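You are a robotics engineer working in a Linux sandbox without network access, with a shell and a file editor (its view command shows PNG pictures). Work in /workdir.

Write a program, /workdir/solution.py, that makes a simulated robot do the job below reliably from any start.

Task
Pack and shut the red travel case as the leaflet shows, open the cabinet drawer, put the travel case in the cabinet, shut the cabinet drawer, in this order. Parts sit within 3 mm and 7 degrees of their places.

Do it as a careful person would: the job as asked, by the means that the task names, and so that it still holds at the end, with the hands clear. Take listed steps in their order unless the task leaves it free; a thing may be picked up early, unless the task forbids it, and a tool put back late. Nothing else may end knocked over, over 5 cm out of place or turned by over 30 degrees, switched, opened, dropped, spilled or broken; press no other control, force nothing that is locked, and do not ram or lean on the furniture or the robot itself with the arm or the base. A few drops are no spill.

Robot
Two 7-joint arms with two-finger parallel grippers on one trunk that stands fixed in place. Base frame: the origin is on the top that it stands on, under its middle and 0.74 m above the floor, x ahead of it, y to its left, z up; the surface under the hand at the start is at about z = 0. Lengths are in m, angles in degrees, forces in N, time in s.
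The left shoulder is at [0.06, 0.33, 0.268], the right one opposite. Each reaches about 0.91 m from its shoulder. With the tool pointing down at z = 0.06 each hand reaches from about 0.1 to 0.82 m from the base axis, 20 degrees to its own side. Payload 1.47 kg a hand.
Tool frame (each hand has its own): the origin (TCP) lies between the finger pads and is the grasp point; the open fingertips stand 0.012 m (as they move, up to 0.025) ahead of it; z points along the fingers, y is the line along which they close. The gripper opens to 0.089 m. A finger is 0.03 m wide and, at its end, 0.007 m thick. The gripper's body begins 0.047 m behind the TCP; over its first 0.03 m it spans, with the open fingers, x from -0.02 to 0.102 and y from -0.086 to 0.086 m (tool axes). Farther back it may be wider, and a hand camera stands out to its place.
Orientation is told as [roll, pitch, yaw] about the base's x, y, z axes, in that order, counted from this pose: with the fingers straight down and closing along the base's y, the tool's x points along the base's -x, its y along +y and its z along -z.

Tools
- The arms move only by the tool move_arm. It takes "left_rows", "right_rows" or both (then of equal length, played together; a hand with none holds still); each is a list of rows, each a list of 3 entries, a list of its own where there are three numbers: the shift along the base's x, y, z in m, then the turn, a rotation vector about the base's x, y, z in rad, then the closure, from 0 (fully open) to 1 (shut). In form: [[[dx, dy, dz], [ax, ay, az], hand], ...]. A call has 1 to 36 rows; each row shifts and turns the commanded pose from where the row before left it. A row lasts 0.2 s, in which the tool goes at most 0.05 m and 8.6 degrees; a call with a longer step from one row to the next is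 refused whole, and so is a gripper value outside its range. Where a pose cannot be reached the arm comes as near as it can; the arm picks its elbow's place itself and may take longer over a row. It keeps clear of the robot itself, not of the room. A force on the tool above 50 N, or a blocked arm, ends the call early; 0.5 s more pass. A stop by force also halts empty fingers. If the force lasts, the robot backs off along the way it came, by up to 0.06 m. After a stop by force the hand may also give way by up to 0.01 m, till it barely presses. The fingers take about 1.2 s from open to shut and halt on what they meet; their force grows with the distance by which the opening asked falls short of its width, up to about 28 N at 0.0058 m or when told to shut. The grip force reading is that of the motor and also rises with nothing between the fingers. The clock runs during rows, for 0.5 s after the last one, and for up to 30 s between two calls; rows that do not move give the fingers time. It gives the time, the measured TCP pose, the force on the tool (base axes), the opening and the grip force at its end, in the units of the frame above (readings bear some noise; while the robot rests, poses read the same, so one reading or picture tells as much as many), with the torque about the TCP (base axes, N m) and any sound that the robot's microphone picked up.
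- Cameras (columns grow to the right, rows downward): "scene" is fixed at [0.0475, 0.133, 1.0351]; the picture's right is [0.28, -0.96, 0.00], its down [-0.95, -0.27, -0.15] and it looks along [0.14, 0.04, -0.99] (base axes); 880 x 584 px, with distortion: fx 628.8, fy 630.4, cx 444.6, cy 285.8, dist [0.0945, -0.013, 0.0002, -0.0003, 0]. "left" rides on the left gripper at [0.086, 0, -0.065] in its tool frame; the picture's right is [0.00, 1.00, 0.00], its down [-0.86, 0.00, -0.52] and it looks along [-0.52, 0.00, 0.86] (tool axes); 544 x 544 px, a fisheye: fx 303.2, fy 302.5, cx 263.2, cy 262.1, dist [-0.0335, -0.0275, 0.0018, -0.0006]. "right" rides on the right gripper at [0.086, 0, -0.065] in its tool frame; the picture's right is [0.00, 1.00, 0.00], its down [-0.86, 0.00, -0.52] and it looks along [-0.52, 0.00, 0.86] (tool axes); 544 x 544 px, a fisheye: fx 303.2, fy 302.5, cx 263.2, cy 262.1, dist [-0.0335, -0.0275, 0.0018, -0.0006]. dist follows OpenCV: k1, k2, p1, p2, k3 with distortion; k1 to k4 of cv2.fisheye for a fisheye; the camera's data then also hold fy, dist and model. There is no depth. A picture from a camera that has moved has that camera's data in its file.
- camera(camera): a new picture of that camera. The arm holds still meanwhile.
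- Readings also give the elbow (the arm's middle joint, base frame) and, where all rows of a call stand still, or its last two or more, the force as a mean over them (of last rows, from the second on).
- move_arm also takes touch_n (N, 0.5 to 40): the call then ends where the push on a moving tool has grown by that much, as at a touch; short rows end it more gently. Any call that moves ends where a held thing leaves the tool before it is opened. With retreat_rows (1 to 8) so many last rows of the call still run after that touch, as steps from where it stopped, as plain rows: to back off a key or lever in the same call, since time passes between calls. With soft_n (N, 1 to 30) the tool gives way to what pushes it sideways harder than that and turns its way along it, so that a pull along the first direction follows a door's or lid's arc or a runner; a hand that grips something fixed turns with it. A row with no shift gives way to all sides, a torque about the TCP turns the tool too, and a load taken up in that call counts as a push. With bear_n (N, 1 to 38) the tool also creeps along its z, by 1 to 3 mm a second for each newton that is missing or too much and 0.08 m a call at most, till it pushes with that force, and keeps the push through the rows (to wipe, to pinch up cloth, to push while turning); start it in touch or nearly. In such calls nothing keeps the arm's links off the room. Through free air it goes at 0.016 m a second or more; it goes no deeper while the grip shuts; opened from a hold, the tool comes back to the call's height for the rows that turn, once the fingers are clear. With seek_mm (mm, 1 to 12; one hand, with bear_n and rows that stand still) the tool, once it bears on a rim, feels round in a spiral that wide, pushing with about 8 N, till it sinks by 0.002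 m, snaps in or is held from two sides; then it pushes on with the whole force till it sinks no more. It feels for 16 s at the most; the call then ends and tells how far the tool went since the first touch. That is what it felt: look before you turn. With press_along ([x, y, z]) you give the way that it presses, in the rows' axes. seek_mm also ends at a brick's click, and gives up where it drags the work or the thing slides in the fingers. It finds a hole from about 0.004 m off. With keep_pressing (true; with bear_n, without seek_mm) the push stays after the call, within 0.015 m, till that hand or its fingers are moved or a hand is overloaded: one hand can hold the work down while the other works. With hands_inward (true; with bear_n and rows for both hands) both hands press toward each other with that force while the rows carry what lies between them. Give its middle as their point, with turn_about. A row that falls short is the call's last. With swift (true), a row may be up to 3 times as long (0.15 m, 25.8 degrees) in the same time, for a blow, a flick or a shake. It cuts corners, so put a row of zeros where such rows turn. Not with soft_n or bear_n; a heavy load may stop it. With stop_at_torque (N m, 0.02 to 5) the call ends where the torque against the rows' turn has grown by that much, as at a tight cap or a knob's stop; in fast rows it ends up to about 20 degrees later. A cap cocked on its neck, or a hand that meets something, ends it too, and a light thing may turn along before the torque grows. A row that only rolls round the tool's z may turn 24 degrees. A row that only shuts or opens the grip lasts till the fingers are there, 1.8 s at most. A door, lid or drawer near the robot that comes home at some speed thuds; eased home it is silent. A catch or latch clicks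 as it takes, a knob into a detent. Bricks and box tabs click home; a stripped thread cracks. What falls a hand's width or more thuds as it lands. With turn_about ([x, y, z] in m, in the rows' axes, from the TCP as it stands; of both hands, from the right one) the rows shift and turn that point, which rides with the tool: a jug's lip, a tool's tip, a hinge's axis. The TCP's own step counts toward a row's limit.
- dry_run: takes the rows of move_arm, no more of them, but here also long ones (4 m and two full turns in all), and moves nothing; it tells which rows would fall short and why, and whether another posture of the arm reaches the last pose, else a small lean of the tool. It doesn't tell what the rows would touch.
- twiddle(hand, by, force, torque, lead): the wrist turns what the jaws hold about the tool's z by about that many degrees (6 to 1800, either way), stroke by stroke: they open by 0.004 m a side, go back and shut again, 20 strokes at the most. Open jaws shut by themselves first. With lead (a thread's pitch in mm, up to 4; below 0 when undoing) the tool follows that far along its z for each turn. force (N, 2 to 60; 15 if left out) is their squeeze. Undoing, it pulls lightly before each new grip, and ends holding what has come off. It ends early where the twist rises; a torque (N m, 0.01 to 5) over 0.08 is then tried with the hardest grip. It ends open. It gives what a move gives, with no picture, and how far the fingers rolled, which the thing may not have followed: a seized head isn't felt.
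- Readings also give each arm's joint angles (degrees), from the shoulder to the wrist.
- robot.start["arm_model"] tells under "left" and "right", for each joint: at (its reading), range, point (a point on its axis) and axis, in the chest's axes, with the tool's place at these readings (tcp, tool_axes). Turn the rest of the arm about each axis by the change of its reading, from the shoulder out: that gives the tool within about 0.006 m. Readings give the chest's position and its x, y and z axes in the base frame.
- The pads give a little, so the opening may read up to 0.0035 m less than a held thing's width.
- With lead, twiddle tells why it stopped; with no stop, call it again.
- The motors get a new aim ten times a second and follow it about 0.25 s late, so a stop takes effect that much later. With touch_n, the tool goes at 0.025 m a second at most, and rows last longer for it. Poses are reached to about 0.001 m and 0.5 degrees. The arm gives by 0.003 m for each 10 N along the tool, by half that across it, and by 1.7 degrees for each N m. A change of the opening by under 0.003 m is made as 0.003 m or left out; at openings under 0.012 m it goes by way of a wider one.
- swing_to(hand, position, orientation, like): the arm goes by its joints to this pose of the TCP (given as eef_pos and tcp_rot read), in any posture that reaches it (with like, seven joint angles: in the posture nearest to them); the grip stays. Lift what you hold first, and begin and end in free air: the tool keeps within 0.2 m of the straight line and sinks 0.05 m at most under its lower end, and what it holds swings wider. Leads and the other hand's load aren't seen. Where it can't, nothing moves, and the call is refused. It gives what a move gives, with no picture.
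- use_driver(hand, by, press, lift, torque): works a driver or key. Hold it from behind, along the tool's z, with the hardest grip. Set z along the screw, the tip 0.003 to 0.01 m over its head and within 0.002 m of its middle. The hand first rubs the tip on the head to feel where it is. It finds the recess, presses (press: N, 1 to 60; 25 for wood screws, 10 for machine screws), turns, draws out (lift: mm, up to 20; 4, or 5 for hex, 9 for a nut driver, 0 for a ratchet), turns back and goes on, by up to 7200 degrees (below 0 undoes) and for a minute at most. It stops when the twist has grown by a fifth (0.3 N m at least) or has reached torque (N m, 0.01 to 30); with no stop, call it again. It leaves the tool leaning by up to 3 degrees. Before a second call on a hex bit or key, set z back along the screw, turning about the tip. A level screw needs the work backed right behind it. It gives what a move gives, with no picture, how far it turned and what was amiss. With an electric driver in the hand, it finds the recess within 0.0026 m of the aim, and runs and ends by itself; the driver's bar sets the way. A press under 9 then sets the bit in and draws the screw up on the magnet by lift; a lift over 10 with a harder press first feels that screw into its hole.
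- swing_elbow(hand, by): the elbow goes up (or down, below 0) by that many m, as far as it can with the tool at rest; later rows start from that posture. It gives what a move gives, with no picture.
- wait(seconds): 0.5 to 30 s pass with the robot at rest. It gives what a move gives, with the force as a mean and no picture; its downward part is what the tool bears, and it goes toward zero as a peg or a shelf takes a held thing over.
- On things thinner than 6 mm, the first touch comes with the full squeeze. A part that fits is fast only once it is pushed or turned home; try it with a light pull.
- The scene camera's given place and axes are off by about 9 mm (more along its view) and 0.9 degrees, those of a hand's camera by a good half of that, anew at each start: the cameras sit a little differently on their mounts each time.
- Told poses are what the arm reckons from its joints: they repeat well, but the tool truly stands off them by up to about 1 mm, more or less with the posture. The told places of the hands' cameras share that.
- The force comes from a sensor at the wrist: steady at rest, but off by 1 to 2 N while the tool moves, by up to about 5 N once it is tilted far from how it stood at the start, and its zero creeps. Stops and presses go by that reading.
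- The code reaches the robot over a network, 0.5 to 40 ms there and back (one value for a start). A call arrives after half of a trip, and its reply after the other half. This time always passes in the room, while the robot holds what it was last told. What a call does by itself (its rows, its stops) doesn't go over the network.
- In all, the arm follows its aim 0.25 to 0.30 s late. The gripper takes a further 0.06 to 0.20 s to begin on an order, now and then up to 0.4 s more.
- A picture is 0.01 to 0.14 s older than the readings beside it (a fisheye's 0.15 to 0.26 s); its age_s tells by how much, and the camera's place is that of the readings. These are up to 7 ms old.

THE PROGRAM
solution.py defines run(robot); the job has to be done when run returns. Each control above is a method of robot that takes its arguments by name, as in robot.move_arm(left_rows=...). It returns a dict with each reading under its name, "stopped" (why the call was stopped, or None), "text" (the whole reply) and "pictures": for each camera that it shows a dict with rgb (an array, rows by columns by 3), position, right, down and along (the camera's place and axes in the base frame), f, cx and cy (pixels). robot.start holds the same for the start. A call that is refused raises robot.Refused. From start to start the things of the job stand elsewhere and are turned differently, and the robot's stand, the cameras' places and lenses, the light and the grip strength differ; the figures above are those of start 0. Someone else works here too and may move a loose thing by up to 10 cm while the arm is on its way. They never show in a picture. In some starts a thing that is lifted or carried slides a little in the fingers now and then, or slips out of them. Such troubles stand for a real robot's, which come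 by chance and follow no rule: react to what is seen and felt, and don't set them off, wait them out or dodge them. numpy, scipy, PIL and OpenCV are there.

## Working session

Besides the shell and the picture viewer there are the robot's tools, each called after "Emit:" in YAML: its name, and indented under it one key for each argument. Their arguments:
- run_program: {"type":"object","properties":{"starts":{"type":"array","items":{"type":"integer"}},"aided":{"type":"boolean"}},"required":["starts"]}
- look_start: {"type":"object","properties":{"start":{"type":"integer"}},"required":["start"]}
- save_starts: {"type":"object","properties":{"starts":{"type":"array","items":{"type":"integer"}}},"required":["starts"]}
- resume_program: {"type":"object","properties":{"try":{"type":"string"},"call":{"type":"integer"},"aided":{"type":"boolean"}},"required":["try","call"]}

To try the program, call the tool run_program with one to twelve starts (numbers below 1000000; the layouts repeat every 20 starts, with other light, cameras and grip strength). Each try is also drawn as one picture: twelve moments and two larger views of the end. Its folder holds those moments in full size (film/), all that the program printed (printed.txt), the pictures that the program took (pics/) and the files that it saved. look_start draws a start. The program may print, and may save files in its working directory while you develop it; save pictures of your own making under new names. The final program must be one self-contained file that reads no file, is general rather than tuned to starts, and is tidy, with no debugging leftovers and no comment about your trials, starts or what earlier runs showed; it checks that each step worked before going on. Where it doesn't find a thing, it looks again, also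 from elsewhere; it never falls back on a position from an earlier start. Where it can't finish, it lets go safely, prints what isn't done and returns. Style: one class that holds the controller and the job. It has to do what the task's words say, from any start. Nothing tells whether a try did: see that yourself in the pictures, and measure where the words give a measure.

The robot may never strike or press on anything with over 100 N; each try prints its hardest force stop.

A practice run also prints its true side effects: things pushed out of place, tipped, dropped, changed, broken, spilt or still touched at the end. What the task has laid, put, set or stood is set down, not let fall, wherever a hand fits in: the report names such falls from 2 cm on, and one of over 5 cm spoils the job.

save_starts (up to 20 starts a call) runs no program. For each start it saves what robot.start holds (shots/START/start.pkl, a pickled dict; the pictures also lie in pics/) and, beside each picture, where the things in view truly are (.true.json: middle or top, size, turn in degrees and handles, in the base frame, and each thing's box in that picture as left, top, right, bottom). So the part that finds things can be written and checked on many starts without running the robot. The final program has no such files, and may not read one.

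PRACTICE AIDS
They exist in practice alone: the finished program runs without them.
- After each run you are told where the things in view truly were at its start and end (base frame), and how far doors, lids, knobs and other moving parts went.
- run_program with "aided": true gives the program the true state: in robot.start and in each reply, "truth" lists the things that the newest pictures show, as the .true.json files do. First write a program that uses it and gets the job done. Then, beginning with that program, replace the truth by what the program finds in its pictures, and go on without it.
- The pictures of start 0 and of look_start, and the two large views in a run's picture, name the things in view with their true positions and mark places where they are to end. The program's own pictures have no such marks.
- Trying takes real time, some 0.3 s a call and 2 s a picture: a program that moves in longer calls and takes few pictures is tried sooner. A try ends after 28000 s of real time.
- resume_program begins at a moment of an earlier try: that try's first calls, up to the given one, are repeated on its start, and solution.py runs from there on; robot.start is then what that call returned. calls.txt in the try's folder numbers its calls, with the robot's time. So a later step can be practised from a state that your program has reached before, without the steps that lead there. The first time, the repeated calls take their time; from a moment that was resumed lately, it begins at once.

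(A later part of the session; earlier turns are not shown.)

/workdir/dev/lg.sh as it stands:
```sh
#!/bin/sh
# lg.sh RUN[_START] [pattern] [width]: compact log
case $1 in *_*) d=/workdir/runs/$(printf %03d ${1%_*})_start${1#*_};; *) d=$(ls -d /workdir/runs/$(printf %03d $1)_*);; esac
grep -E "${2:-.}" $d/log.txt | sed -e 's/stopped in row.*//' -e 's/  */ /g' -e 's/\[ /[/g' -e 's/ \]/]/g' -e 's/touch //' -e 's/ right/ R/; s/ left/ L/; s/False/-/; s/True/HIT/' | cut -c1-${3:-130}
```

Emit:
run_program:
  starts: [178,198,418,438,166,171,173,176,177,179]
  aided: true

```text
start 178: the program ran to its end; ended at 1157 s after 726 calls; force stops 0; side effects: none; picture: runs/114_start178/film.png
truly, at the start (base frame, m): travel case middle [0.162, -0.029, 0.007], turned 146.0 degrees; knurled cuticle pusher middle [0.118, -0.198, 0.02], turned -88.0 degrees; brass ear pick middle [0.214, -0.195, 0.02], turned -88.0 degrees; pocket nail file middle [0.15, -0.197, 0.02], turned -88.0 degrees; fingernail clipper middle [0.086, -0.199, 0.021], turned -88.0 degrees; slant tweezers middle [0.246, -0.194, 0.021], turned -88.0 degrees; toenail clipper middle [0.182, -0.196, 0.022], turned -88.0 degrees; cabinet drawer middle [0.329, 0.202, 0.034], slid to 0.0 (shut 0.0, open 0.135); manicure leaflet middle [0.534, -0.217, 0.133], turned -97.0 degrees; one drawer cabinet middle [0.358, 0.199, 0.046], turned -97.0 degrees; tool rest middle [0.166, -0.196, 0.009], turned -88.0 degrees; toenail clipper elastic middle [0.189, -0.028, 0.008], slid to -0.0 (shut 0.0, open 0.004); slant tweezers elastic middle [0.18, -0.042, 0.007], slid to -0.0 (shut 0.0, open 0.004); fingernail clipper elastic middle [0.171, -0.055, 0.007], slid to -0.0 (shut 0.0, open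 0.004); pocket nail file elastic middle [0.157, -0.076, 0.009], slid to -0.0 (shut 0.0, open 0.004); brass ear pick elastic middle [0.148, -0.089, 0.009], slid to -0.0 (shut 0.0, open 0.004)
truly, at the end (base frame, m): cabinet drawer middle [0.329, 0.202, 0.034], slid to 0.0 (shut 0.0, open 0.135)
truly, parts that move: cabinet drawer slides from 0 (shut) to 135 (open) mm: 0 at the start, 0 to 135 on the way, 0 at the end; toenail clipper elastic slides from 0 (shut) to 4 (open) mm: -0 at the start, -0 to 0.5 on the way, 0.4 at the end; slant tweezers elastic slides from 0 (shut) to 4 (open) mm: -0 at the start, -0 to 0.5 on the way, 0.5 at the end; fingernail clipper elastic slides from 0 (shut) to 4 (open) mm: -0 at the start, -0 to 0.5 on the way, 0.4 at the end; pocket nail file elastic slides from 0 (shut) to 4 (open) mm: -0 at the start, -0 to 0.3 on the way, 0.3 at the end; brass ear pick elastic slides from 0 (shut) to 4 (open) mm: -0 at the start, -0 to 0.3 on the way, 0.3 at the end; knurled cuticle pusher elastic slides from 0 (shut) to 4 (open) mm: -0 at the start, -0 to 0.3 on the way, 0.3 at the end; travel case lid turns from 0 (shut) to 180 (open) degrees: 180 at the start, -0 to 181 on the way, -0 at the end
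Done.

start 198: the program ran to its end; ended at 1894 s after 1199 calls; force stops 0; side effects: none; picture: runs/114_start198/film.png
truly, at the start (base frame, m): travel case middle [0.162, -0.029, 0.007], turned 146.0 degrees; knurled cuticle pusher middle [0.118, -0.198, 0.02], turned -88.0 degrees; brass ear pick middle [0.214, -0.195, 0.02], turned -88.0 degrees; pocket nail file middle [0.15, -0.197, 0.02], turned -88.0 degrees; fingernail clipper middle [0.086, -0.199, 0.021], turned -88.0 degrees; slant tweezers middle [0.246, -0.194, 0.021], turned -88.0 degrees; toenail clipper middle [0.182, -0.196, 0.022], turned -88.0 degrees; cabinet drawer middle [0.329, 0.202, 0.034], slid to 0.0 (shut 0.0, open 0.135); manicure leaflet middle [0.534, -0.217, 0.133], turned -97.0 degrees; one drawer cabinet middle [0.358, 0.199, 0.046], turned -97.0 degrees; tool rest middle [0.166, -0.196, 0.009], turned -88.0 degrees; toenail clipper elastic middle [0.189, -0.028, 0.008], slid to -0.0 (shut 0.0, open 0.004); slant tweezers elastic middle [0.18, -0.042, 0.007], slid to -0.0 (shut 0.0, open 0.004); fingernail clipper elastic middle [0.171, -0.055, 0.007], slid to -0.0 (shut 0.0, open 0.004); pocket nail file elastic middle [0.157, -0.076, 0.009], slid to -0.0 (shut 0.0, open 0.004); brass ear pick elastic middle [0.148, -0.089, 0.009], slid to -0.0 (shut 0.0, open 0.004)
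truly, at the end (base frame, m): travel case middle [0.324, 0.203, 0.03], turned 83.0 degrees; cabinet drawer middle [0.329, 0.202, 0.034], slid to 0.0 (shut 0.0, open 0.135)
truly, parts that move: cabinet drawer slides from 0 (shut) to 135 (open) mm: 0 at the start, 0 to 135 on the way, 0 at the end; toenail clipper elastic slides from 0 (shut) to 4 (open) mm: -0 at the start, -0 to 0.5 on the way, 0.4 at the end; slant tweezers elastic slides from 0 (shut) to 4 (open) mm: -0 at the start, -0 to 0.5 on the way, 0.5 at the end; fingernail clipper elastic slides from 0 (shut) to 4 (open) mm: -0 at the start, -0 to 0.4 on the way, 0.2 at the end; pocket nail file elastic slides from 0 (shut) to 4 (open) mm: -0 at the start, -0 to 0.3 on the way, 0.3 at the end; brass ear pick elastic slides from 0 (shut) to 4 (open) mm: -0 at the start, -0 to 0.3 on the way, 0.3 at the end; knurled cuticle pusher elastic slides from 0 (shut) to 4 (open) mm: -0 at the start, -0 to 0.3 on the way, 0.3 at the end; travel case lid turns from 0 (shut) to 180 (open) degrees: 180 at the start, -0 to 181 on the way, -0 at the end
make room to work: the right arm stopped: stopped in row 1 (right hand): the held thing left the tool; the commanded pose is now the measured one
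pack the toenail clipper: the right arm stopped: stopped in row 8 (right hand): the held thing left the tool; the commanded pose is now the measured one
Done.

start 418: the program ran to its end; ended at 1447 s after 916 calls; force stops 0; side effects: none; picture: runs/114_start418/film.png
truly, at the start (base frame, m): travel case middle [0.162, -0.029, 0.007], turned 146.0 degrees; knurled cuticle pusher middle [0.118, -0.198, 0.02], turned -88.0 degrees; brass ear pick middle [0.214, -0.195, 0.02], turned -88.0 degrees; pocket nail file middle [0.15, -0.197, 0.02], turned -88.0 degrees; fingernail clipper middle [0.086, -0.199, 0.021], turned -88.0 degrees; slant tweezers middle [0.246, -0.194, 0.021], turned -88.0 degrees; toenail clipper middle [0.182, -0.196, 0.022], turned -88.0 degrees; cabinet drawer middle [0.329, 0.202, 0.034], slid to 0.0 (shut 0.0, open 0.135); one drawer cabinet middle [0.358, 0.199, 0.046], turned -97.0 degrees; manicure leaflet middle [0.534, -0.217, 0.133], turned -97.0 degrees; tool rest middle [0.166, -0.196, 0.009], turned -88.0 degrees; slant tweezers elastic middle [0.18, -0.042, 0.007], slid to -0.0 (shut 0.0, open 0.004); toenail clipper elastic middle [0.189, -0.028, 0.008], slid to -0.0 (shut 0.0, open 0.004); fingernail clipper elastic middle [0.171, -0.055, 0.007], slid to -0.0 (shut 0.0, open 0.004); pocket nail file elastic middle [0.157, -0.076, 0.009], slid to -0.0 (shut 0.0, open 0.004); brass ear pick elastic middle [0.148, -0.089, 0.009], slid to -0.0 (shut 0.0, open 0.004)
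truly, at the end (base frame, m): travel case middle [0.326, 0.204, 0.03], turned -97.0 degrees; cabinet drawer middle [0.329, 0.202, 0.034], slid to 0.0 (shut 0.0, open 0.135)
truly, parts that move: cabinet drawer slides from 0 (shut) to 135 (open) mm: 0 at the start, 0 to 135 on the way, 0 at the end; slant tweezers elastic slides from 0 (shut) to 4 (open) mm: -0 at the start, -0 to 0.5 on the way, 0.4 at the end; toenail clipper elastic slides from 0 (shut) to 4 (open) mm: -0 at the start, -0 to 0.5 on the way, 0.4 at the end; fingernail clipper elastic slides from 0 (shut) to 4 (open) mm: -0 at the start, -0 to 0.5 on the way, 0.4 at the end; pocket nail file elastic slides from 0 (shut) to 4 (open) mm: -0 at the start, -0 to 0.3 on the way, 0.3 at the end; brass ear pick elastic slides from 0 (shut) to 4 (open) mm: -0 at the start, -0 to 0.3 on the way, 0.3 at the end; knurled cuticle pusher elastic slides from 0 (shut) to 4 (open) mm: -0 at the start, -0 to 0.3 on the way, 0.3 at the end; travel case lid turns from 0 (shut) to 180 (open) degrees: 180 at the start, -0 to 181 on the way, -0 at the end
Done.

start 438: the program ran to its end; ended at 1326 s after 844 calls; force stops 0; side effects: none; picture: runs/114_start438/film.png
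truly, at the start (base frame, m): travel case middle [0.162, -0.029, 0.007], turned 146.0 degrees; knurled cuticle pusher middle [0.118, -0.198, 0.02], turned -88.0 degrees; brass ear pick middle [0.214, -0.195, 0.02], turned -88.0 degrees; pocket nail file middle [0.15, -0.197, 0.02], turned -88.0 degrees; fingernail clipper middle [0.086, -0.199, 0.021], turned -88.0 degrees; slant tweezers middle [0.246, -0.194, 0.021], turned -88.0 degrees; toenail clipper middle [0.182, -0.196, 0.022], turned -88.0 degrees; cabinet drawer middle [0.329, 0.202, 0.034], slid to 0.0 (shut 0.0, open 0.135); one drawer cabinet middle [0.358, 0.199, 0.046], turned -97.0 degrees; manicure leaflet middle [0.534, -0.217, 0.133], turned -97.0 degrees; tool rest middle [0.166, -0.196, 0.009], turned -88.0 degrees; toenail clipper elastic middle [0.189, -0.028, 0.008], slid to -0.0 (shut 0.0, open 0.004); pocket nail file elastic middle [0.157, -0.076, 0.009], slid to -0.0 (shut 0.0, open 0.004); fingernail clipper elastic middle [0.171, -0.055, 0.007], slid to -0.0 (shut 0.0, open 0.004); brass ear pick elastic middle [0.148, -0.089, 0.009], slid to -0.0 (shut 0.0, open 0.004); slant tweezers elastic middle [0.18, -0.042, 0.007], slid to -0.0 (shut 0.0, open 0.004)
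truly, at the end (base frame, m): travel case middle [0.326, 0.205, 0.03], turned 83.0 degrees; cabinet drawer middle [0.329, 0.202, 0.034], slid to -0.0 (shut 0.0, open 0.135)
truly, parts that move: cabinet drawer slides from 0 (shut) to 135 (open) mm: 0 at the start, 0 to 135 on the way, -0 at the end; toenail clipper elastic slides from 0 (shut) to 4 (open) mm: -0 at the start, -0 to 0.5 on the way, 0.4 at the end; pocket nail file elastic slides from 0 (shut) to 4 (open) mm: -0 at the start, -0 to 0.3 on the way, 0.3 at the end; fingernail clipper elastic slides from 0 (shut) to 4 (open) mm: -0 at the start, -0 to 0.5 on the way, 0.4 at the end; brass ear pick elastic slides from 0 (shut) to 4 (open) mm: -0 at the start, -0 to 0.3 on the way, 0.3 at the end; slant tweezers elastic slides from 0 (shut) to 4 (open) mm: -0 at the start, -0 to 0.5 on the way, 0.4 at the end; knurled cuticle pusher elastic slides from 0 (shut) to 4 (open) mm: -0 at the start, -0 to 0.3 on the way, 0.3 at the end; travel case lid turns from 0 (shut) to 180 (open) degrees: 180 at the start, -0 to 181 on the way, -0 at the end
pack the toenail clipper: the right arm stopped: stopped in row 1 (right hand): the held thing left the tool; the commanded pose is now the measured one
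Done.

start 166: the program ran to its end; ended at 1273 s after 835 calls; force stops 0; side effects: none; picture: runs/114_start166/film.png
truly, at the start (base frame, m): travel case middle [0.406, -0.07, 0.007], turned -4.0 degrees; knurled cuticle pusher middle [0.311, -0.305, 0.02], turned -81.0 degrees; brass ear pick middle [0.406, -0.29, 0.02], turned -81.0 degrees; pocket nail file middle [0.342, -0.3, 0.02], turned -81.0 degrees; fingernail clipper middle [0.279, -0.31, 0.021], turned -81.0 degrees; slant tweezers middle [0.437, -0.285, 0.021], turned -81.0 degrees; toenail clipper middle [0.374, -0.295, 0.022], turned -81.0 degrees; cabinet drawer middle [0.367, 0.246, 0.034], slid to 0.0 (shut 0.0, open 0.135); one drawer cabinet middle [0.391, 0.23, 0.046], turned -124.0 degrees; knurled cuticle pusher elastic middle [0.389, 0.006, 0.009], slid to -0.0 (shut 0.0, open 0.004); brass ear pick elastic middle [0.388, -0.011, 0.009], slid to -0.0 (shut 0.0, open 0.004); travel case lid middle [0.41, -0.012, 0.004], turned to 180.0 degrees (shut 0.0, open 180.0); pocket nail file elastic middle [0.387, -0.027, 0.009], slid to -0.0 (shut 0.0, open 0.004); fingernail clipper elastic middle [0.385, -0.052, 0.007], slid to -0.0 (shut 0.0, open 0.004); slant tweezers elastic middle [0.384, -0.068, 0.007], slid to -0.0 (shut 0.0, open 0.004); toenail clipper elastic middle [0.383, -0.084, 0.008], slid to -0.0 (shut 0.0, open 0.004)
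truly, at the end (base frame, m): cabinet drawer middle [0.367, 0.246, 0.034], slid to -0.0 (shut 0.0, open 0.135)
truly, parts that move: cabinet drawer slides from 0 (shut) to 135 (open) mm: 0 at the start, 0 to 135 on the way, -0 at the end; knurled cuticle pusher elastic slides from 0 (shut) to 4 (open) mm: -0 at the start, -0 to 0.3 on the way, 0.3 at the end; brass ear pick elastic slides from 0 (shut) to 4 (open) mm: -0 at the start, -0 to 0.3 on the way, 0.3 at the end; travel case lid turns from 0 (shut) to 180 (open) degrees: 180 at the start, -0 to 181 on the way, -0 at the end; pocket nail file elastic slides from 0 (shut) to 4 (open) mm: -0 at the start, -0 to 0.3 on the way, 0.3 at the end; fingernail clipper elastic slides from 0 (shut) to 4 (open) mm: -0 at the start, -0 to 0.4 on the way, 0.3 at the end; slant tweezers elastic slides from 0 (shut) to 4 (open) mm: -0 at the start, -0 to 0.5 on the way, 0.4 at the end; toenail clipper elastic slides from 0 (shut) to 4 (open) mm: -0 at the start, -0 to 0.4 on the way, 0.3 at the end
Done.

start 171: the program ran to its end; ended at 1289 s after 849 calls; force stops 0; side effects: none; picture: runs/114_start171/film.png
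truly, at the start (base frame, m): travel case middle [0.321, -0.062, 0.007], turned -41.0 degrees; knurled cuticle pusher middle [0.181, -0.222, 0.02], turned -96.0 degrees; brass ear pick middle [0.276, -0.232, 0.02], turned -96.0 degrees; pocket nail file middle [0.213, -0.225, 0.02], turned -96.0 degrees; fingernail clipper middle [0.149, -0.219, 0.021], turned -96.0 degrees; slant tweezers middle [0.308, -0.235, 0.021], turned -96.0 degrees; toenail clipper middle [0.244, -0.228, 0.022], turned -96.0 degrees; cabinet drawer middle [0.384, 0.248, 0.034], slid to 0.0 (shut 0.0, open 0.135); one drawer cabinet middle [0.411, 0.256, 0.046], turned -73.0 degrees; knurled cuticle pusher elastic middle [0.353, 0.009, 0.009], slid to -0.0 (shut 0.0, open 0.004); brass ear pick elastic middle [0.342, -0.004, 0.009], slid to -0.0 (shut 0.0, open 0.004); travel case lid middle [0.359, -0.018, 0.004], turned to 180.0 degrees (shut 0.0, open 180.0); pocket nail file elastic middle [0.332, -0.016, 0.009], slid to -0.0 (shut 0.0, open 0.004); fingernail clipper elastic middle [0.316, -0.035, 0.007], slid to -0.0 (shut 0.0, open 0.004); manicure leaflet middle [0.581, -0.174, 0.133], turned -79.0 degrees; slant tweezers elastic middle [0.305, -0.047, 0.007], slid to -0.0 (shut 0.0, open 0.004)
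truly, at the end (base frame, m): travel case middle [0.381, 0.246, 0.03], turned -73.0 degrees; cabinet drawer middle [0.384, 0.248, 0.034], slid to -0.0 (shut 0.0, open 0.135)
truly, parts that move: cabinet drawer slides from 0 (shut) to 135 (open) mm: 0 at the start, 0 to 135 on the way, -0 at the end; knurled cuticle pusher elastic slides from 0 (shut) to 4 (open) mm: -0 at the start, -0 to 0.3 on the way, 0.3 at the end; brass ear pick elastic slides from 0 (shut) to 4 (open) mm: -0 at the start, -0 to 0.3 on the way, 0.3 at the end; travel case lid turns from 0 (shut) to 180 (open) degrees: 180 at the start, -0 to 181 on the way, -0 at the end; pocket nail file elastic slides from 0 (shut) to 4 (open) mm: -0 at the start, -0 to 0.3 on the way, 0.3 at the end; fingernail clipper elastic slides from 0 (shut) to 4 (open) mm: -0 at the start, -0 to 0.4 on the way, 0.2 at the end; slant tweezers elastic slides from 0 (shut) to 4 (open) mm: -0 at the start, -0 to 0.5 on the way, 0.4 at the end; toenail clipper elastic slides from 0 (shut) to 4 (open) mm: -0 at the start, -0 to 0.5 on the way, 0.4 at the end
make room to work: the right arm stopped: stopped in row 11 (right hand): the held thing left the tool; the commanded pose is now the measured one
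make room to work: the right arm stopped: stopped in row 9 (right hand): the held thing left the tool; the commanded pose is now the measured one
Done.

start 173: the program ran to its end; ended at 1401 s after 951 calls; force stops 0; side effects: none; picture: runs/114_start173/film.png
truly, at the start (base frame, m): travel case middle [0.217, -0.016, 0.007], turned 0.0 degrees; knurled cuticle pusher middle [0.36, -0.211, 0.02], turned -95.0 degrees; brass ear pick middle [0.456, -0.22, 0.02], turned -95.0 degrees; pocket nail file middle [0.392, -0.214, 0.02], turned -95.0 degrees; fingernail clipper middle [0.328, -0.208, 0.021], turned -95.0 degrees; slant tweezers middle [0.488, -0.222, 0.021], turned -95.0 degrees; toenail clipper middle [0.424, -0.217, 0.022], turned -95.0 degrees; cabinet drawer middle [0.388, 0.283, 0.034], slid to 0.0 (shut 0.0, open 0.135); one drawer cabinet middle [0.416, 0.288, 0.046], turned -80.0 degrees; tool rest middle [0.408, -0.215, 0.009], turned -95.0 degrees; manicure leaflet middle [0.643, -0.111, 0.133], turned -95.0 degrees; knurled cuticle pusher elastic middle [0.195, 0.058, 0.009], slid to -0.0 (shut 0.0, open 0.004); travel case lid middle [0.217, 0.042, 0.004], turned to 180.0 degrees (shut 0.0, open 180.0); brass ear pick elastic middle [0.195, 0.042, 0.009], slid to -0.0 (shut 0.0, open 0.004); toenail clipper elastic middle [0.195, -0.032, 0.008], slid to -0.0 (shut 0.0, open 0.004); pocket nail file elastic middle [0.195, 0.025, 0.009], slid to -0.0 (shut 0.0, open 0.004)
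truly, at the end (base frame, m): cabinet drawer middle [0.388, 0.283, 0.034], slid to 0.0 (shut 0.0, open 0.135)
truly, parts that move: cabinet drawer slides from 0 (shut) to 135 (open) mm: 0 at the start, 0 to 135 on the way, 0 at the end; knurled cuticle pusher elastic slides from 0 (shut) to 4 (open) mm: -0 at the start, -0 to 0.3 on the way, 0.3 at the end; travel case lid turns from 0 (shut) to 180 (open) degrees: 180 at the start, -0 to 181 on the way, -0 at the end; brass ear pick elastic slides from 0 (shut) to 4 (open) mm: -0 at the start, -0 to 0.3 on the way, 0.3 at the end; toenail clipper elastic slides from 0 (shut) to 4 (open) mm: -0 at the start, -0 to 0.4 on the way, 0.3 at the end; pocket nail file elastic slides from 0 (shut) to 4 (open) mm: -0 at the start, -0 to 0.3 on the way, 0.3 at the end; slant tweezers elastic slides from 0 (shut) to 4 (open) mm: -0 at the start, -0 to 0.5 on the way, 0.4 at the end; fingernail clipper elastic slides from 0 (shut) to 4 (open) mm: -0 at the start, -0 to 0.4 on the way, 0.3 at the end
open the drawer: the right arm stopped: out of reach
Done.

start 176: the program ran to its end; ended at 1136 s after 745 calls; force stops 0; side effects: none; picture: runs/114_start176/film.png
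truly, at the start (base frame, m): travel case middle [0.315, -0.022, 0.007], turned -14.0 degrees; knurled cuticle pusher middle [0.183, -0.248, 0.02], turned -58.0 degrees; brass ear pick middle [0.264, -0.197, 0.02], turned -58.0 degrees; pocket nail file middle [0.21, -0.231, 0.02], turned -58.0 degrees; fingernail clipper middle [0.155, -0.264, 0.021], turned -58.0 degrees; slant tweezers middle [0.291, -0.18, 0.021], turned -58.0 degrees; toenail clipper middle [0.237, -0.214, 0.022], turned -58.0 degrees; cabinet drawer middle [0.319, 0.276, 0.034], slid to 0.0 (shut 0.0, open 0.135); one drawer cabinet middle [0.346, 0.285, 0.046], turned -71.0 degrees; manicure leaflet middle [0.583, -0.108, 0.133], turned -88.0 degrees; knurled cuticle pusher elastic middle [0.311, 0.055, 0.009], slid to -0.0 (shut 0.0, open 0.004); travel case lid middle [0.329, 0.034, 0.004], turned to 180.0 degrees (shut 0.0, open 180.0); brass ear pick elastic middle [0.308, 0.039, 0.009], slid to -0.0 (shut 0.0, open 0.004); pocket nail file elastic middle [0.304, 0.023, 0.009], slid to -0.0 (shut 0.0, open 0.004); fingernail clipper elastic middle [0.298, -0.001, 0.007], slid to -0.0 (shut 0.0, open 0.004); slant tweezers elastic middle [0.294, -0.016, 0.007], slid to -0.0 (shut 0.0, open 0.004)
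truly, at the end (base frame, m): cabinet drawer middle [0.344, 0.255, 0.034], slid to 0.0 (shut 0.0, open 0.135)
truly, parts that move: cabinet drawer slides from 0 (shut) to 135 (open) mm: 0 at the start, 0 to 135 on the way, 0 at the end; knurled cuticle pusher elastic slides from 0 (shut) to 4 (open) mm: -0 at the start, -0 to 0.3 on the way, 0.3 at the end; travel case lid turns from 0 (shut) to 180 (open) degrees: 180 at the start, -0 to 181 on the way, -0 at the end; brass ear pick elastic slides from 0 (shut) to 4 (open) mm: -0 at the start, -0 to 0.3 on the way, 0.3 at the end; pocket nail file elastic slides from 0 (shut) to 4 (open) mm: -0 at the start, -0 to 0.3 on the way, 0.3 at the end; fingernail clipper elastic slides from 0 (shut) to 4 (open) mm: -0 at the start, -0 to 0.5 on the way, 0.4 at the end; slant tweezers elastic slides from 0 (shut) to 4 (open) mm: -0 at the start, -0 to 0.5 on the way, 0.4 at the end; toenail clipper elastic slides from 0 (shut) to 4 (open) mm: -0 at the start, -0 to 0.4 on the way, 0.3 at the end
Done.

start 177: the program ran to its end; ended at 1231 s after 798 calls; force stops 0; side effects: none; picture: runs/114_start177/film.png
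truly, at the start (base frame, m): travel case middle [0.221, -0.103, 0.007], turned -1.0 degrees; knurled cuticle pusher middle [0.262, -0.216, 0.02], turned -124.0 degrees; brass ear pick middle [0.341, -0.27, 0.02], turned -124.0 degrees; pocket nail file middle [0.288, -0.234, 0.02], turned -124.0 degrees; fingernail clipper middle [0.236, -0.197, 0.021], turned -124.0 degrees; slant tweezers middle [0.368, -0.288, 0.021], turned -124.0 degrees; toenail clipper middle [0.315, -0.252, 0.022], turned -124.0 degrees; cabinet drawer middle [0.425, 0.082, 0.034], slid to 0.0 (shut 0.0, open 0.135); one drawer cabinet middle [0.454, 0.082, 0.046], turned -90.0 degrees; manicure leaflet middle [0.673, -0.199, 0.133], turned -86.0 degrees; tool rest middle [0.302, -0.243, 0.009], turned -124.0 degrees; toenail clipper elastic middle [0.199, -0.118, 0.008], slid to -0.0 (shut 0.0, open 0.004); travel case lid middle [0.223, -0.045, 0.004], turned to 180.0 degrees (shut 0.0, open 180.0); slant tweezers elastic middle [0.199, -0.101, 0.007], slid to -0.0 (shut 0.0, open 0.004); fingernail clipper elastic middle [0.2, -0.085, 0.007], slid to -0.0 (shut 0.0, open 0.004); knurled cuticle pusher elastic middle [0.201, -0.028, 0.009], slid to -0.0 (shut 0.0, open 0.004)
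truly, at the end (base frame, m): cabinet drawer middle [0.425, 0.082, 0.034], slid to 0.0 (shut 0.0, open 0.135)
truly, parts that move: cabinet drawer slides from 0 (shut) to 135 (open) mm: 0 at the start, 0 to 135 on the way, 0 at the end; toenail clipper elastic slides from 0 (shut) to 4 (open) mm: -0 at the start, -0 to 0.4 on the way, 0.3 at the end; travel case lid turns from 0 (shut) to 180 (open) degrees: 180 at the start, -0 to 181 on the way, -0 at the end; slant tweezers elastic slides from 0 (shut) to 4 (open) mm: -0 at the start, -0 to 0.5 on the way, 0.4 at the end; fingernail clipper elastic slides from 0 (shut) to 4 (open) mm: -0 at the start, -0 to 0.4 on the way, 0.3 at the end; knurled cuticle pusher elastic slides from 0 (shut) to 4 (open) mm: -0 at the start, -0 to 0.3 on the way, 0.3 at the end; brass ear pick elastic slides from 0 (shut) to 4 (open) mm: -0 at the start, -0 to 0.3 on the way, 0.3 at the end; pocket nail file elastic slides from 0 (shut) to 4 (open) mm: -0 at the start, -0 to 0.3 on the way, 0.3 at the end
Done.

start 179: the program ran to its end; ended at 1222 s after 815 calls; force stops 0; side effects: none; picture: runs/114_start179/film.png
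truly, at the start (base frame, m): travel case middle [0.27, -0.119, 0.007], turned -21.0 degrees; knurled cuticle pusher middle [0.213, -0.263, 0.02], turned -86.0 degrees; brass ear pick middle [0.309, -0.256, 0.02], turned -86.0 degrees; pocket nail file middle [0.245, -0.261, 0.02], turned -86.0 degrees; fingernail clipper middle [0.181, -0.266, 0.021], turned -86.0 degrees; slant tweezers middle [0.341, -0.254, 0.021], turned -86.0 degrees; toenail clipper middle [0.277, -0.259, 0.022], turned -86.0 degrees; cabinet drawer middle [0.436, 0.198, 0.034], slid to 0.0 (shut 0.0, open 0.135); manicure leaflet middle [0.54, -0.189, 0.133], turned -78.0 degrees; one drawer cabinet middle [0.465, 0.197, 0.046], turned -93.0 degrees; tool rest middle [0.261, -0.26, 0.009], turned -86.0 degrees; knurled cuticle pusher elastic middle [0.276, -0.042, 0.009], slid to -0.0 (shut 0.0, open 0.004); toenail clipper elastic middle [0.243, -0.126, 0.008], slid to -0.0 (shut 0.0, open 0.004); brass ear pick elastic middle [0.27, -0.057, 0.009], slid to -0.0 (shut 0.0, open 0.004); slant tweezers elastic middle [0.249, -0.11, 0.007], slid to -0.0 (shut 0.0, open 0.004); travel case lid middle [0.29, -0.065, 0.004], turned to 180.0 degrees (shut 0.0, open 180.0)
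truly, at the end (base frame, m): cabinet drawer middle [0.436, 0.198, 0.034], slid to 0.0 (shut 0.0, open 0.135)
truly, parts that move: cabinet drawer slides from 0 (shut) to 135 (open) mm: 0 at the start, 0 to 134.5 on the way, 0 at the end; knurled cuticle pusher elastic slides from 0 (shut) to 4 (open) mm: -0 at the start, -0 to 0.3 on the way, 0.3 at the end; toenail clipper elastic slides from 0 (shut) to 4 (open) mm: -0 at the start, -0 to 0.4 on the way, 0.3 at the end; brass ear pick elastic slides from 0 (shut) to 4 (open) mm: -0 at the start, -0 to 0.3 on the way, 0.3 at the end; slant tweezers elastic slides from 0 (shut) to 4 (open) mm: -0 at the start, -0 to 0.5 on the way, 0.4 at the end; travel case lid turns from 0 (shut) to 180 (open) degrees: 180 at the start, -0 to 181 on the way, -0 at the end; pocket nail file elastic slides from 0 (shut) to 4 (open) mm: -0 at the start, -0 to 0.3 on the way, 0.3 at the end; fingernail clipper elastic slides from 0 (shut) to 4 (open) mm: -0 at the start, -0 to 0.4 on the way, 0.3 at the end
Done.
```

```bash
cd /workdir; for s in 178 198 418 438 166 171 173 176 177 179; do echo "--- $s"; dev/lg.sh 114_$s 'plan_table|refuge' | head -6; done; python dev/t17.py 114 | cut -c1-200; python dev/t23.py 114 | cut -c1-160
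```

```text
--- 178
 plan_table (array([290., -120., -140.]), array([326.5, -293.2, -28.5]))
--- 198
 plan_table (array([330., -200., -120.]), array([325.1, -37.1, -108.]))
 refuge [170. 120. -120.]
 plan_table (array([330., -180., -130.]), array([224.1, -57.2, -68.]))
--- 418
 plan_table (array([270., -120., -140.]), array([344.6, -255.2, -28.]))
--- 438
 plan_table (array([330., -200., -120.]), array([305.9, -34. , -108.]))
 refuge [150. 140. -120.]
--- 166
 plan_table (array([350., -140., -140.]), array([359. , -298.2, -81.]))
--- 171
 plan_table (array([330., -160., -120.]), array([330. , -347.2, -55.5]))
 plan_table (array([330., -160., -120.]), array([328.4, -348.4, -56.]))
 plan_table (array([330.1, -161.1, -120.1]), array([328.4, -348.4, -56.]))
--- 173
 plan_table (array([350., -20., -140.]), array([407.6, -216.3, -95.]))
--- 176
 plan_table (array([370., 0., -130.]), array([325.5, -221.6, -38.]))
--- 177
 plan_table (array([390., -240., -140.]), array([380.6, -420.9, -124.5]))
--- 179
 plan_table (array([230., 60., -110.]), array([299.2, -158.7, -125.5]))
 refuge [230. 60. -110.]
114_start166 |  0.4/ 0.5  0.8/ 1.2  |  0.4/ 0.7 -1.2/-0.8  |  0.5/ 0.5  0.9/ 1.5  |  1.6/ 1.4 -0.8/-0.8  |  1.6/ 0.0 -0.4/-0.5  |  0.0/-0.0  0.0/ 0.0 
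114_start171 |  0.4/ 0.1  1.2/ 0.4  |  0.0/ 0.4  0.0/-0.6  |  1.2/ 1.0  0.4/-0.2  |  1.6/ 1.6 -0.4/-1.1  |  0.8/ 0.2  0.4/ 0.3  |  1.2/ 0.9  0.4/-0.4 
114_start173 |  0.0/-0.3  0.0/-0.4  |  0.8/ 1.3 -0.8/-0.1  | -0.4/-0.1  1.2/ 1.4  |  1.2/ 1.3  0.8/ 0.6  |  1.2/ 0.1  1.2/ 1.0  |  1.2/ 0.7  0.0/ 0.1 
114_start176 | -1.2/-1.4  0.8/ 0.3  | -1.6/-1.2  0.0/-0.4  |  0.0/-0.2  1.2/ 0.8  |  0.0/-0.0  0.0/-0.3  |  1.2/ 0.8  0.0/-0.4  |  0.4/ 0.2  0.4/-0.7 
114_start177 | -0.8/-0.8  0.8/ 0.8  |  1.2/ 0.9  0.4/ 0.4  |  0.4/ 0.5  0.1/ 0.5  |  1.2/ 0.4  0.0/-0.5  |  1.2/ 0.2  0.4/ 0.5  |  0.8/-0.0  0.0/-0.4 
114_start178 |  0.8/ 0.8  0.4/ 0.6  |  0.0/ 0.3 -0.4/-0.2  | -1.2/-1.0  0.8/ 1.1  |  0.0/-0.3  0.4/ 0.3  | -0.4/-0.5  0.0/-0.5  | -0.8/-0.8  0.4/-0.4 
114_start179 |  0.8/ 0.0  1.2/ 0.6  |  1.2/ 0.5  0.0/-0.6  | -0.4/-0.8  1.2/ 0.8  |  1.2/ 1.0  0.0/-0.5  |  0.8/ 0.5  0.8/-0.1  |  1.2/ 1.2  0.0/-0.6 
114_start198 | -0.8/-0.3  0.4/-0.2  |  0.8/ 1.7 -0.8/-0.8  |  0.0/ 0.1  1.2/ 0.9  |  2.0/ 1.7  0.8/-0.2  | -0.4/-0.5  0.4/-0.4  | -0.4/-0.4  0.0/-0.7 
114_start418 |  0.0/-0.2  0.8/ 0.5  |  0.4/-0.0 -0.4/-0.1  |  0.8/ 0.5  0.4/ 0.3  | -0.4/-0.1  0.4/ 0.6  |  0.4/-0.0 -0.4/-0.5  |  1.2/ 1.4 -0.4/ 0.1 
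114_start438 | -0.8/-0.5  0.8/ 0.6  |  0.4/ 0.7 -0.8/-0.8  | -0.8/-1.1  1.2/ 1.0  |  0.4/-0.0  0.4/-0.3  |  0.0/ 0.4  0.0/-0.3  |  0.8/ 1.2  0.4/-0.4 
cuticle pusher       true [-0.2  0.4 -0.9] [0.6 0.4 0.9] true-seen [-0.1 -0.3  0.1] [0.3 0.4 0.4]
ear pick             true [ 0.5 -0.4 -0.3] [0.7 0.4 0.4] true-seen [ 0.2  0.  -0.1] [0.4 0.4 0.4]
nail file            true [-0.1  0.8  1.5] [0.7 0.5 0.9] true-seen [-0.1 -0.  -0.2] [0.2 0.4 0.4]
fingernail clipper   true [ 0.7 -0.2  0.2] [0.8 0.5 0.3] true-seen [-0.2 -0.4  0.2] [0.3 0.4 0.3]
toenail clipper      true [ 0.1 -0.1  0.1] [0.4 0.5 0.5] true-seen [-0.5 -0.3 -0.1] [0.5 0.3 0.5]
tweezers             true [ 0.5 -0.3 -0.2] [0.7 0.3 0.5] true-seen [-0.1 -0.5 -0.2] [0.3 0.5 0.3]
114_start198 | finger  1.6 -0.4  0 ->  2.3  0.2  0 ! 
cuticle pusher       10 end [-0.1  1.  -1.1] [0.6 0.4 0.9] change [ 0.1  0.2 -0.1] [0.4 0.4 0.3] [0.8 0.8 0.7]
ear pick             10 end [ 0.7 -0.1 -0.3] [0.7 0.5 0.4] change [0.1 0.1 0. ] [0.4 0.4 0.4] [0.7 0.7 0.8]
nail file            10 end [-0.1  1.   1.2] [0.8 0.4 1.1] change [-0.  -0.  -0.2] [0.3 0.4 0.3] [0.6 0.8 0.7]
fingernail clipper   10 end [ 1.1 -0.1  0.1] [0.8 0.5 0.2] change [0.5 0.1 0. ] [0.1 0.4 0.1] [0.7 0.6 0.3]
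toenail clipper      10 end [ 0.8 -0.3  0.1] [0.5 0.6 0.4] change [ 0.4 -0.1  0.1] [0.3 0.3 0.4] [0.8 0.6 0.7]
tweezers             10 end [ 0.8 -0.2 -0.2] [0.8 0.3 0.4] change [0.3 0.2 0. ] [0.3 0.5 0.3] [0.8 0.8 0.8]
```

```bash
cd /workdir && dev/lg.sh 114_173 | awk '/== 14/,/== 15/' | cut -c1-220 | head -60; echo; dev/lg.sh 114_198 '^==|stopped|find|retrieve|work_free' | cut -c1-200
```

```text
== 14 open the drawer call 841 t=1224 real 923
 pic 103 L [287.7 231.1 244.7 -137.9 18. 0.3] j [4 -59 26 157 7 70 60] t=1227
 match shut cabinet [416.7 288.2 -79.7] d [0. 0. 0.] 0.96
 fit shut cabinet (array([417. , 288.2, -79.7]), 57)
 match drawer [305.8 274.1 -79.7] d [-6. 54. 0.] 0.07
 match knob [309.3 268.6 -79.7] d [0. 8. 0.] 0.50
 swing R [13 -59 -46 130 -39 96 42] [-37 -33 -19 133 -10 78 11] 
 DRY R hand would fall short: row 36 (row 36: the arm would meet the other arm; short by 0.007 m and 0.0 degrees; no clear posture
 dry run fails R [210. -609.9 300. -242.2 -0.1 -0.1] [162.5 222.1 131.7 10.3 -10. 20.]
 DRY R hand would fall short: row 36 (row 36: the arm would meet the other arm; short by 0.007 m and 0.0 degrees; no clear posture
 dry run fails R [210. -609.9 315. -242.2 -0.1 -0.1] [162.5 222.1 131.7 10.3 -10. 20.]
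 DRY R hand would fall short: row 36 (row 36: the arm would meet the other arm; short by 0.007 m and 0.0 degrees; no clear posture
 dry run fails R [210. -609.9 335. -242.2 -0.1 -0.1] [162.5 222.1 131.7 10.3 -10. 20.]
 DRY R hand would fall short: row 36 (row 36: the arm would meet the other arm; short by 0.007 m and 0.0 degrees; no clear posture
 dry run fails R [210. -609.9 246.7 -242.2 -0.1 -0.1] [162.5 222.1 131.7 10.3 -10. 20.]
 DRY R hand would fall short: row 36 (row 36: the arm would meet the other arm; short by 0.006 m and 0.0 degrees; no clear posture
 dry run fails R [210. -609.9 345. 117.8 -0.1 -0.1] [162.5 222.1 131.7 10.3 -10. 20.]
 DRY R hand would fall short: row 36 (row 36: the arm would meet the other arm; short by 0.007 m and 0.0 degrees; no clear posture
 dry run fails R [210. -609.9 300. -242.2 -0.1 -0.1] [162.5 222.1 131.7 10.3 -10. 20.]
 DRY R hand would fall short: row 36 (row 36: the arm would meet the other arm; short by 0.007 m and 0.0 degrees; no clear posture
 dry run fails R [210. -609.9 300. -242.2 -0.1 -0.1] [162.5 222.1 131.7 10.3 -10. 20.]
 DRY R hand would fall short: row 36 (row 36: the arm would meet the other arm; short by 0.007 m and 0.0 degrees; no clear posture
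 dry run fails R [210. -609.9 300. -242.2 -0.1 -0.1] [162.5 222.1 131.7 10.3 -10. 20.]
 R - [299.5 262.3 55.3 -169.5 10. -19.9] off [-0.3 -0.4 0.2] F [0.7 0.3 -0.3] gap 44.9 
 closed R [299.5 261.6 54.9 -169.7 9.9 -19.9] gap 22.0 grip 27.5 F [0.9 -1.8 -0.2] j [37 39 30 106 -39 20 81]
 R - [174.3 238.8 55. -170.1 10. -20.] off [1.5 -0.8 -0.1] F [3.7 0.8 -0.3] gap 22.0 
 R - [166.9 237.5 55. -170. 10. -20.] off [1.9 -0.7 -0.1] F [4.3 0.9 -0.1] gap 22.0 
 FAILED R [159.8 220.1 129.5 -169.5 10. -20.] to [160.5 221.8 131.7 -169.7 10. -20.] j [41 16 37 125 -30 21 90] ['right hand out o
open the drawer: the R arm stopped: out of reach
 FAILED R [159.7 220.3 129.3 -169.5 10. -20.] to [155.4 203.6 206.1 -169.5 10. -20.] j [41 16 37 125 -30 21 90] ['right hand out o
 R - [200.6 192.6 169.2 -169.7 6.9 -13.9] off [0.1 0.3 -0.1] F [0.5 0.5 -0.1] gap 45.2 
 R - [240.9 164.3 209.7 -169.4 5. -10.] off [-0.4 0.1 0.4] F [0.7 0.3 -0.1] gap 45.2 
 R - [275.7 170.2 249.1 -169.7 3.7 -6.6] off [0. -0.4 -0.2] F [1. 0.5 -0.5] gap 45.2 
== 14 open the drawer call 873 t=1271 real 960
 MOVED drawc [-133 -25 0] 0
 pic 104 L [275.6 322.6 245.1 82.1 18.1 -0.1] j [25 -59 -30 154 -8 81 -87] t=1284
 match cabinet [413.1 287.5 -79.7] d [-0. -4. 0.] 0.78
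 fit cabinet (array([413.8, 288. , -79.6]), 35)
 match drawer [194.4 254. -79.6] d [-6. -56. 0.] 0.84
== 15 put the case in the drawer call 879 t=1284 real 968

== 0 find the things call 0 t=0 real 0
== 1 calibrate the R hand's camera call 8 t=17 real 25
== 2 make room to work call 41 t=72 real 65
make room to work: the R arm stopped: 
== 2 make room to work call 60 t=107 real 91
 R HIT [327.8 -183.8 34.6 -129.8 -0.2 0.] off [1. 0. 2.6] F [0.2 0.3 0.6] gap 6.8 
== 3 feel the height of the case call 106 t=183 real 147
 R HIT [286.3 -187.3 29.1 -130.3 0. 0.] off [0.7 0.4 4.7] F [0.6 0.2 0.6] gap 0.0 
== 4 calibrate the L hand's camera call 120 t=199 real 156
== 5 pack the cuticle pusher call 158 t=253 real 189
 R HIT [189.6 -98.9 42.8 -67.8 0. 0.1] off [0.2 0.5 4.6] F [1. 0.7 0.7] gap 20.0 
 L HIT [382.4 -117.3 32.2 -129.9 -24.8 0.] off [0.8 0.9 7.1] F [0.5 -0.4 0.8] gap 58.0 
 L HIT [381.8 -117.9 32.6 -130.3 -25.4 0.1] off [-0. 1. 7.5] F [0.7 0.3 0.4] gap 58.0 
 R HIT [346.3 -217. 32. -40.3 0. 0.1] off [0.3 0.4 -0.1] F [1.2 0.8 1.1] gap 0.0 
 L HIT [383.1 -118.7 32.5 -130.5 -24.9 0.1] off [0.7 0.8 7.4] F [0.1 0.4 0.4] gap 58.0 
== 6 pack the ear pick call 265 t=422 real 293
 R HIT [279.7 -62.3 43.1 -67.8 -0.1 0.] off [0.7 0.5 4.9] F [1.2 0.7 0.9] gap 18.7 
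 L HIT [383.9 -118.3 32.8 -130.5 -25. 0.1] off [0.3 -0. 7.7] F [0.5 0.2 0.1] gap 58.0 
 L HIT [385.4 -118.2 32.2 -130.7 -24.9 0.1] off [1.3 0.9 7.1] F [0.5 0.5 0.1] gap 58.0 
 L HIT [384.3 -120.1 33.2 -130.5 -24.9 -0.2] off [0.4 -0.5 8.1] F [0.6 0.6 0.1] gap 58.0 
== 7 pack the nail file call 362 t=571 real 400
 R HIT [218.1 -83.3 42.9 -68.1 -0.1 0.2] off [-0.4 0.5 4.8] F [0.4 1. 0.9] gap 22.9 
 R HIT [304.4 -238.1 42.1 -127.2 -7.4 0.] off [0.2 0.5 2.6] F [0.6 0.5 1.4] gap 9.2 
 L HIT [387.1 -116.3 32.9 -130.4 -24.7 0.2] off [0.6 -0.6 7.8] F [0.8 0.7 0.2] gap 58.0 
 L HIT [386.9 -116.5 33.2 -130.4 -25.2 -0.1] off [0.3 -0.4 8.1] F [0.6 0.8 1.] gap 58.0 
 L HIT [387. -117.2 33.1 -130.6 -24.9 0.3] off [0.2 -0.9 8.] F [1.2 0.5 0.1] gap 58.0 
 L HIT [387.1 -116. 32.6 -130.6 -24.8 0.1] off [0.1 0.7 7.5] F [0.6 1.1 0.6] gap 58.0 
== 8 pack the fingernail clipper call 480 t=755 real 536
 R HIT [160.4 -110.8 42.7 -68. -0.1 0.] off [-0.1 0.3 4.6] F [0.6 1.4 1.1] gap 23.9 
 R HIT [301.8 -198.7 43.8 -130.6 -9.9 -0.2] off [0. 0.3 3.3] F [0.2 1. 1.] gap 10.1 
 L HIT [389.9 -115.6 33. -130.8 -25.2 -0.3] off [0.5 -0.2 7.9] F [1.1 0.5 0.4] gap 58.0 
 L HIT [389.7 -115.3 32.5 -131.2 -24.9 0.2] off [0.6 0.3 7.4] F [0.8 0.9 0.1] gap 58.0 
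 L HIT [389.9 -116.3 32.8 -131.2 -25. 0.] off [0.2 -0.1 7.7] F [0.5 0.7 0.1] gap 58.0 
== 9 pack the toenail clipper call 578 t=902 real 643
 R HIT [249.1 -74.2 42.7 -68. 0. -0.1] off [0.1 -0.1 4.7] F [0.4 1.5 1.3] gap 25.9 
pack the toenail clipper: the R arm stopped: 
== 9 pack the toenail clipper call 593 t=921 real 654
 find toenail clipper [289.7 -91.9 -134.1 0. 0.]
 R HIT [277.5 -105.6 24.9 -134. 0. 0.] off [0.7 -0.4 1.6] F [0.6 1.2 1.4] gap 25.9 
 R HIT [246.6 -66.4 42.8 -68.3 0. -0.3] off [0.5 -0.2 0.8] F [0.1 1.3 1.5] gap 12.1 
 retrieve -
 R HIT [246.5 -69.7 42.8 -68.8 0.1 0.3] off [0.2 0.5 4.8] F [0.7 1.8 0.8] gap 26.8 
 R HIT [271.7 -183.6 43.1 -131.4 -8.1 0.1] off [-0.2 -0.2 2.8] F [0.3 1.2 1.3] gap 12.1 
 L HIT [391.9 -116.6 33.2 -131.8 -25. -0.1] off [0.3 -0.7 8.1] F [0.4 1.1 0.9] gap 58.0 
 L HIT [391.7 -115.7 32.6 -131.9 -25.2 0.] off [0.1 0.5 7.5] F [0.8 1. -0.1] gap 58.0 
 L HIT [392. -116.4 32.9 -132.2 -24.8 0.3] off [-0.2 0.1 7.8] F [0.7 0.9 0.6] gap 58.0 
 L HIT [392.3 -116.6 33. -132.1 -25.1 -0.3] off [0.1 0.3 7.9] F [0.4 1.4 1.] gap 58.0 
 L HIT [392.8 -117.4 32.8 -132.1 -25. 0.] off [0.5 -0.1 7.7] F [0.6 0.7 0.3] gap 58.0 
== 10 pack the tweezers call 791 t=1207 real 872
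 R HIT [308.3 -49.1 42.8 -67.9 0.1 -0.2] off [-0.4 0.2 4.6] F [0.3 1.6 1.2] gap 22.0 
 R HIT [287.9 -190.2 35.6 -132.5 -6.2 0.1] off [-0.2 -0.1 0.5] F [0.2 1.4 0.7] gap 7.6 
 L HIT [393.5 -117.9 32.9 -132.8 -25.1 0.3] off [0.4 -0.5 7.8] F [0.8 0.8 0.2] gap 58.0 
 L HIT [393.9 -117.7 32.8 -132.3 -24.9 0.1] off [0.7 0.2 7.7] F [0.3 1.1 0.4] gap 58.0 
 L HIT [395.4 -118.2 32.6 -132.5 -25. -0.2] off [1.9 -0. 7.5] F [0.2 1.1 1.] gap 58.0 
 L HIT [394.5 -118.5 32.6 -132.9 -24.8 0.] off [1.1 -0.4 7.5] F [0.3 0.9 0.5] gap 58.0 
 L HIT [394.2 -119. 32.9 -132.7 -24.8 -0.2] off [1.1 -0.3 7.8] F [0.2 0.9 0.9] gap 58.0 
== 11 check the packing call 935 t=1430 real 1010
== 12 shut the case call 959 t=1448 real 1026
 R HIT [348.9 -200.1 33.7 -0.2 0. 0.] off [0.9 -0.1 1.7] F [1.1 1. -0.2] gap 6.8 
 R HIT [305.4 -234.5 50.8 90.9 0.1 -0.1] off [-0.2 0.3 3.9] F [1.3 1.4 0.9] gap 0.0 
== 13 clear the drawer's way call 1029 t=1565 real 1091
== 14 open the drawer call 1035 t=1578 real 1098
== 15 put the case in the drawer call 1080 t=1663 real 1135
 R HIT [190.6 217. 53.1 -96.7 0. -0.3] off [-0.7 0.3 1.6] F [0.6 2.5 1.1] gap 56.0 
== 16 shut the drawer call 1111 t=1730 real 1170
== 17 tidy up call 1178 t=1851 real 1229
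```

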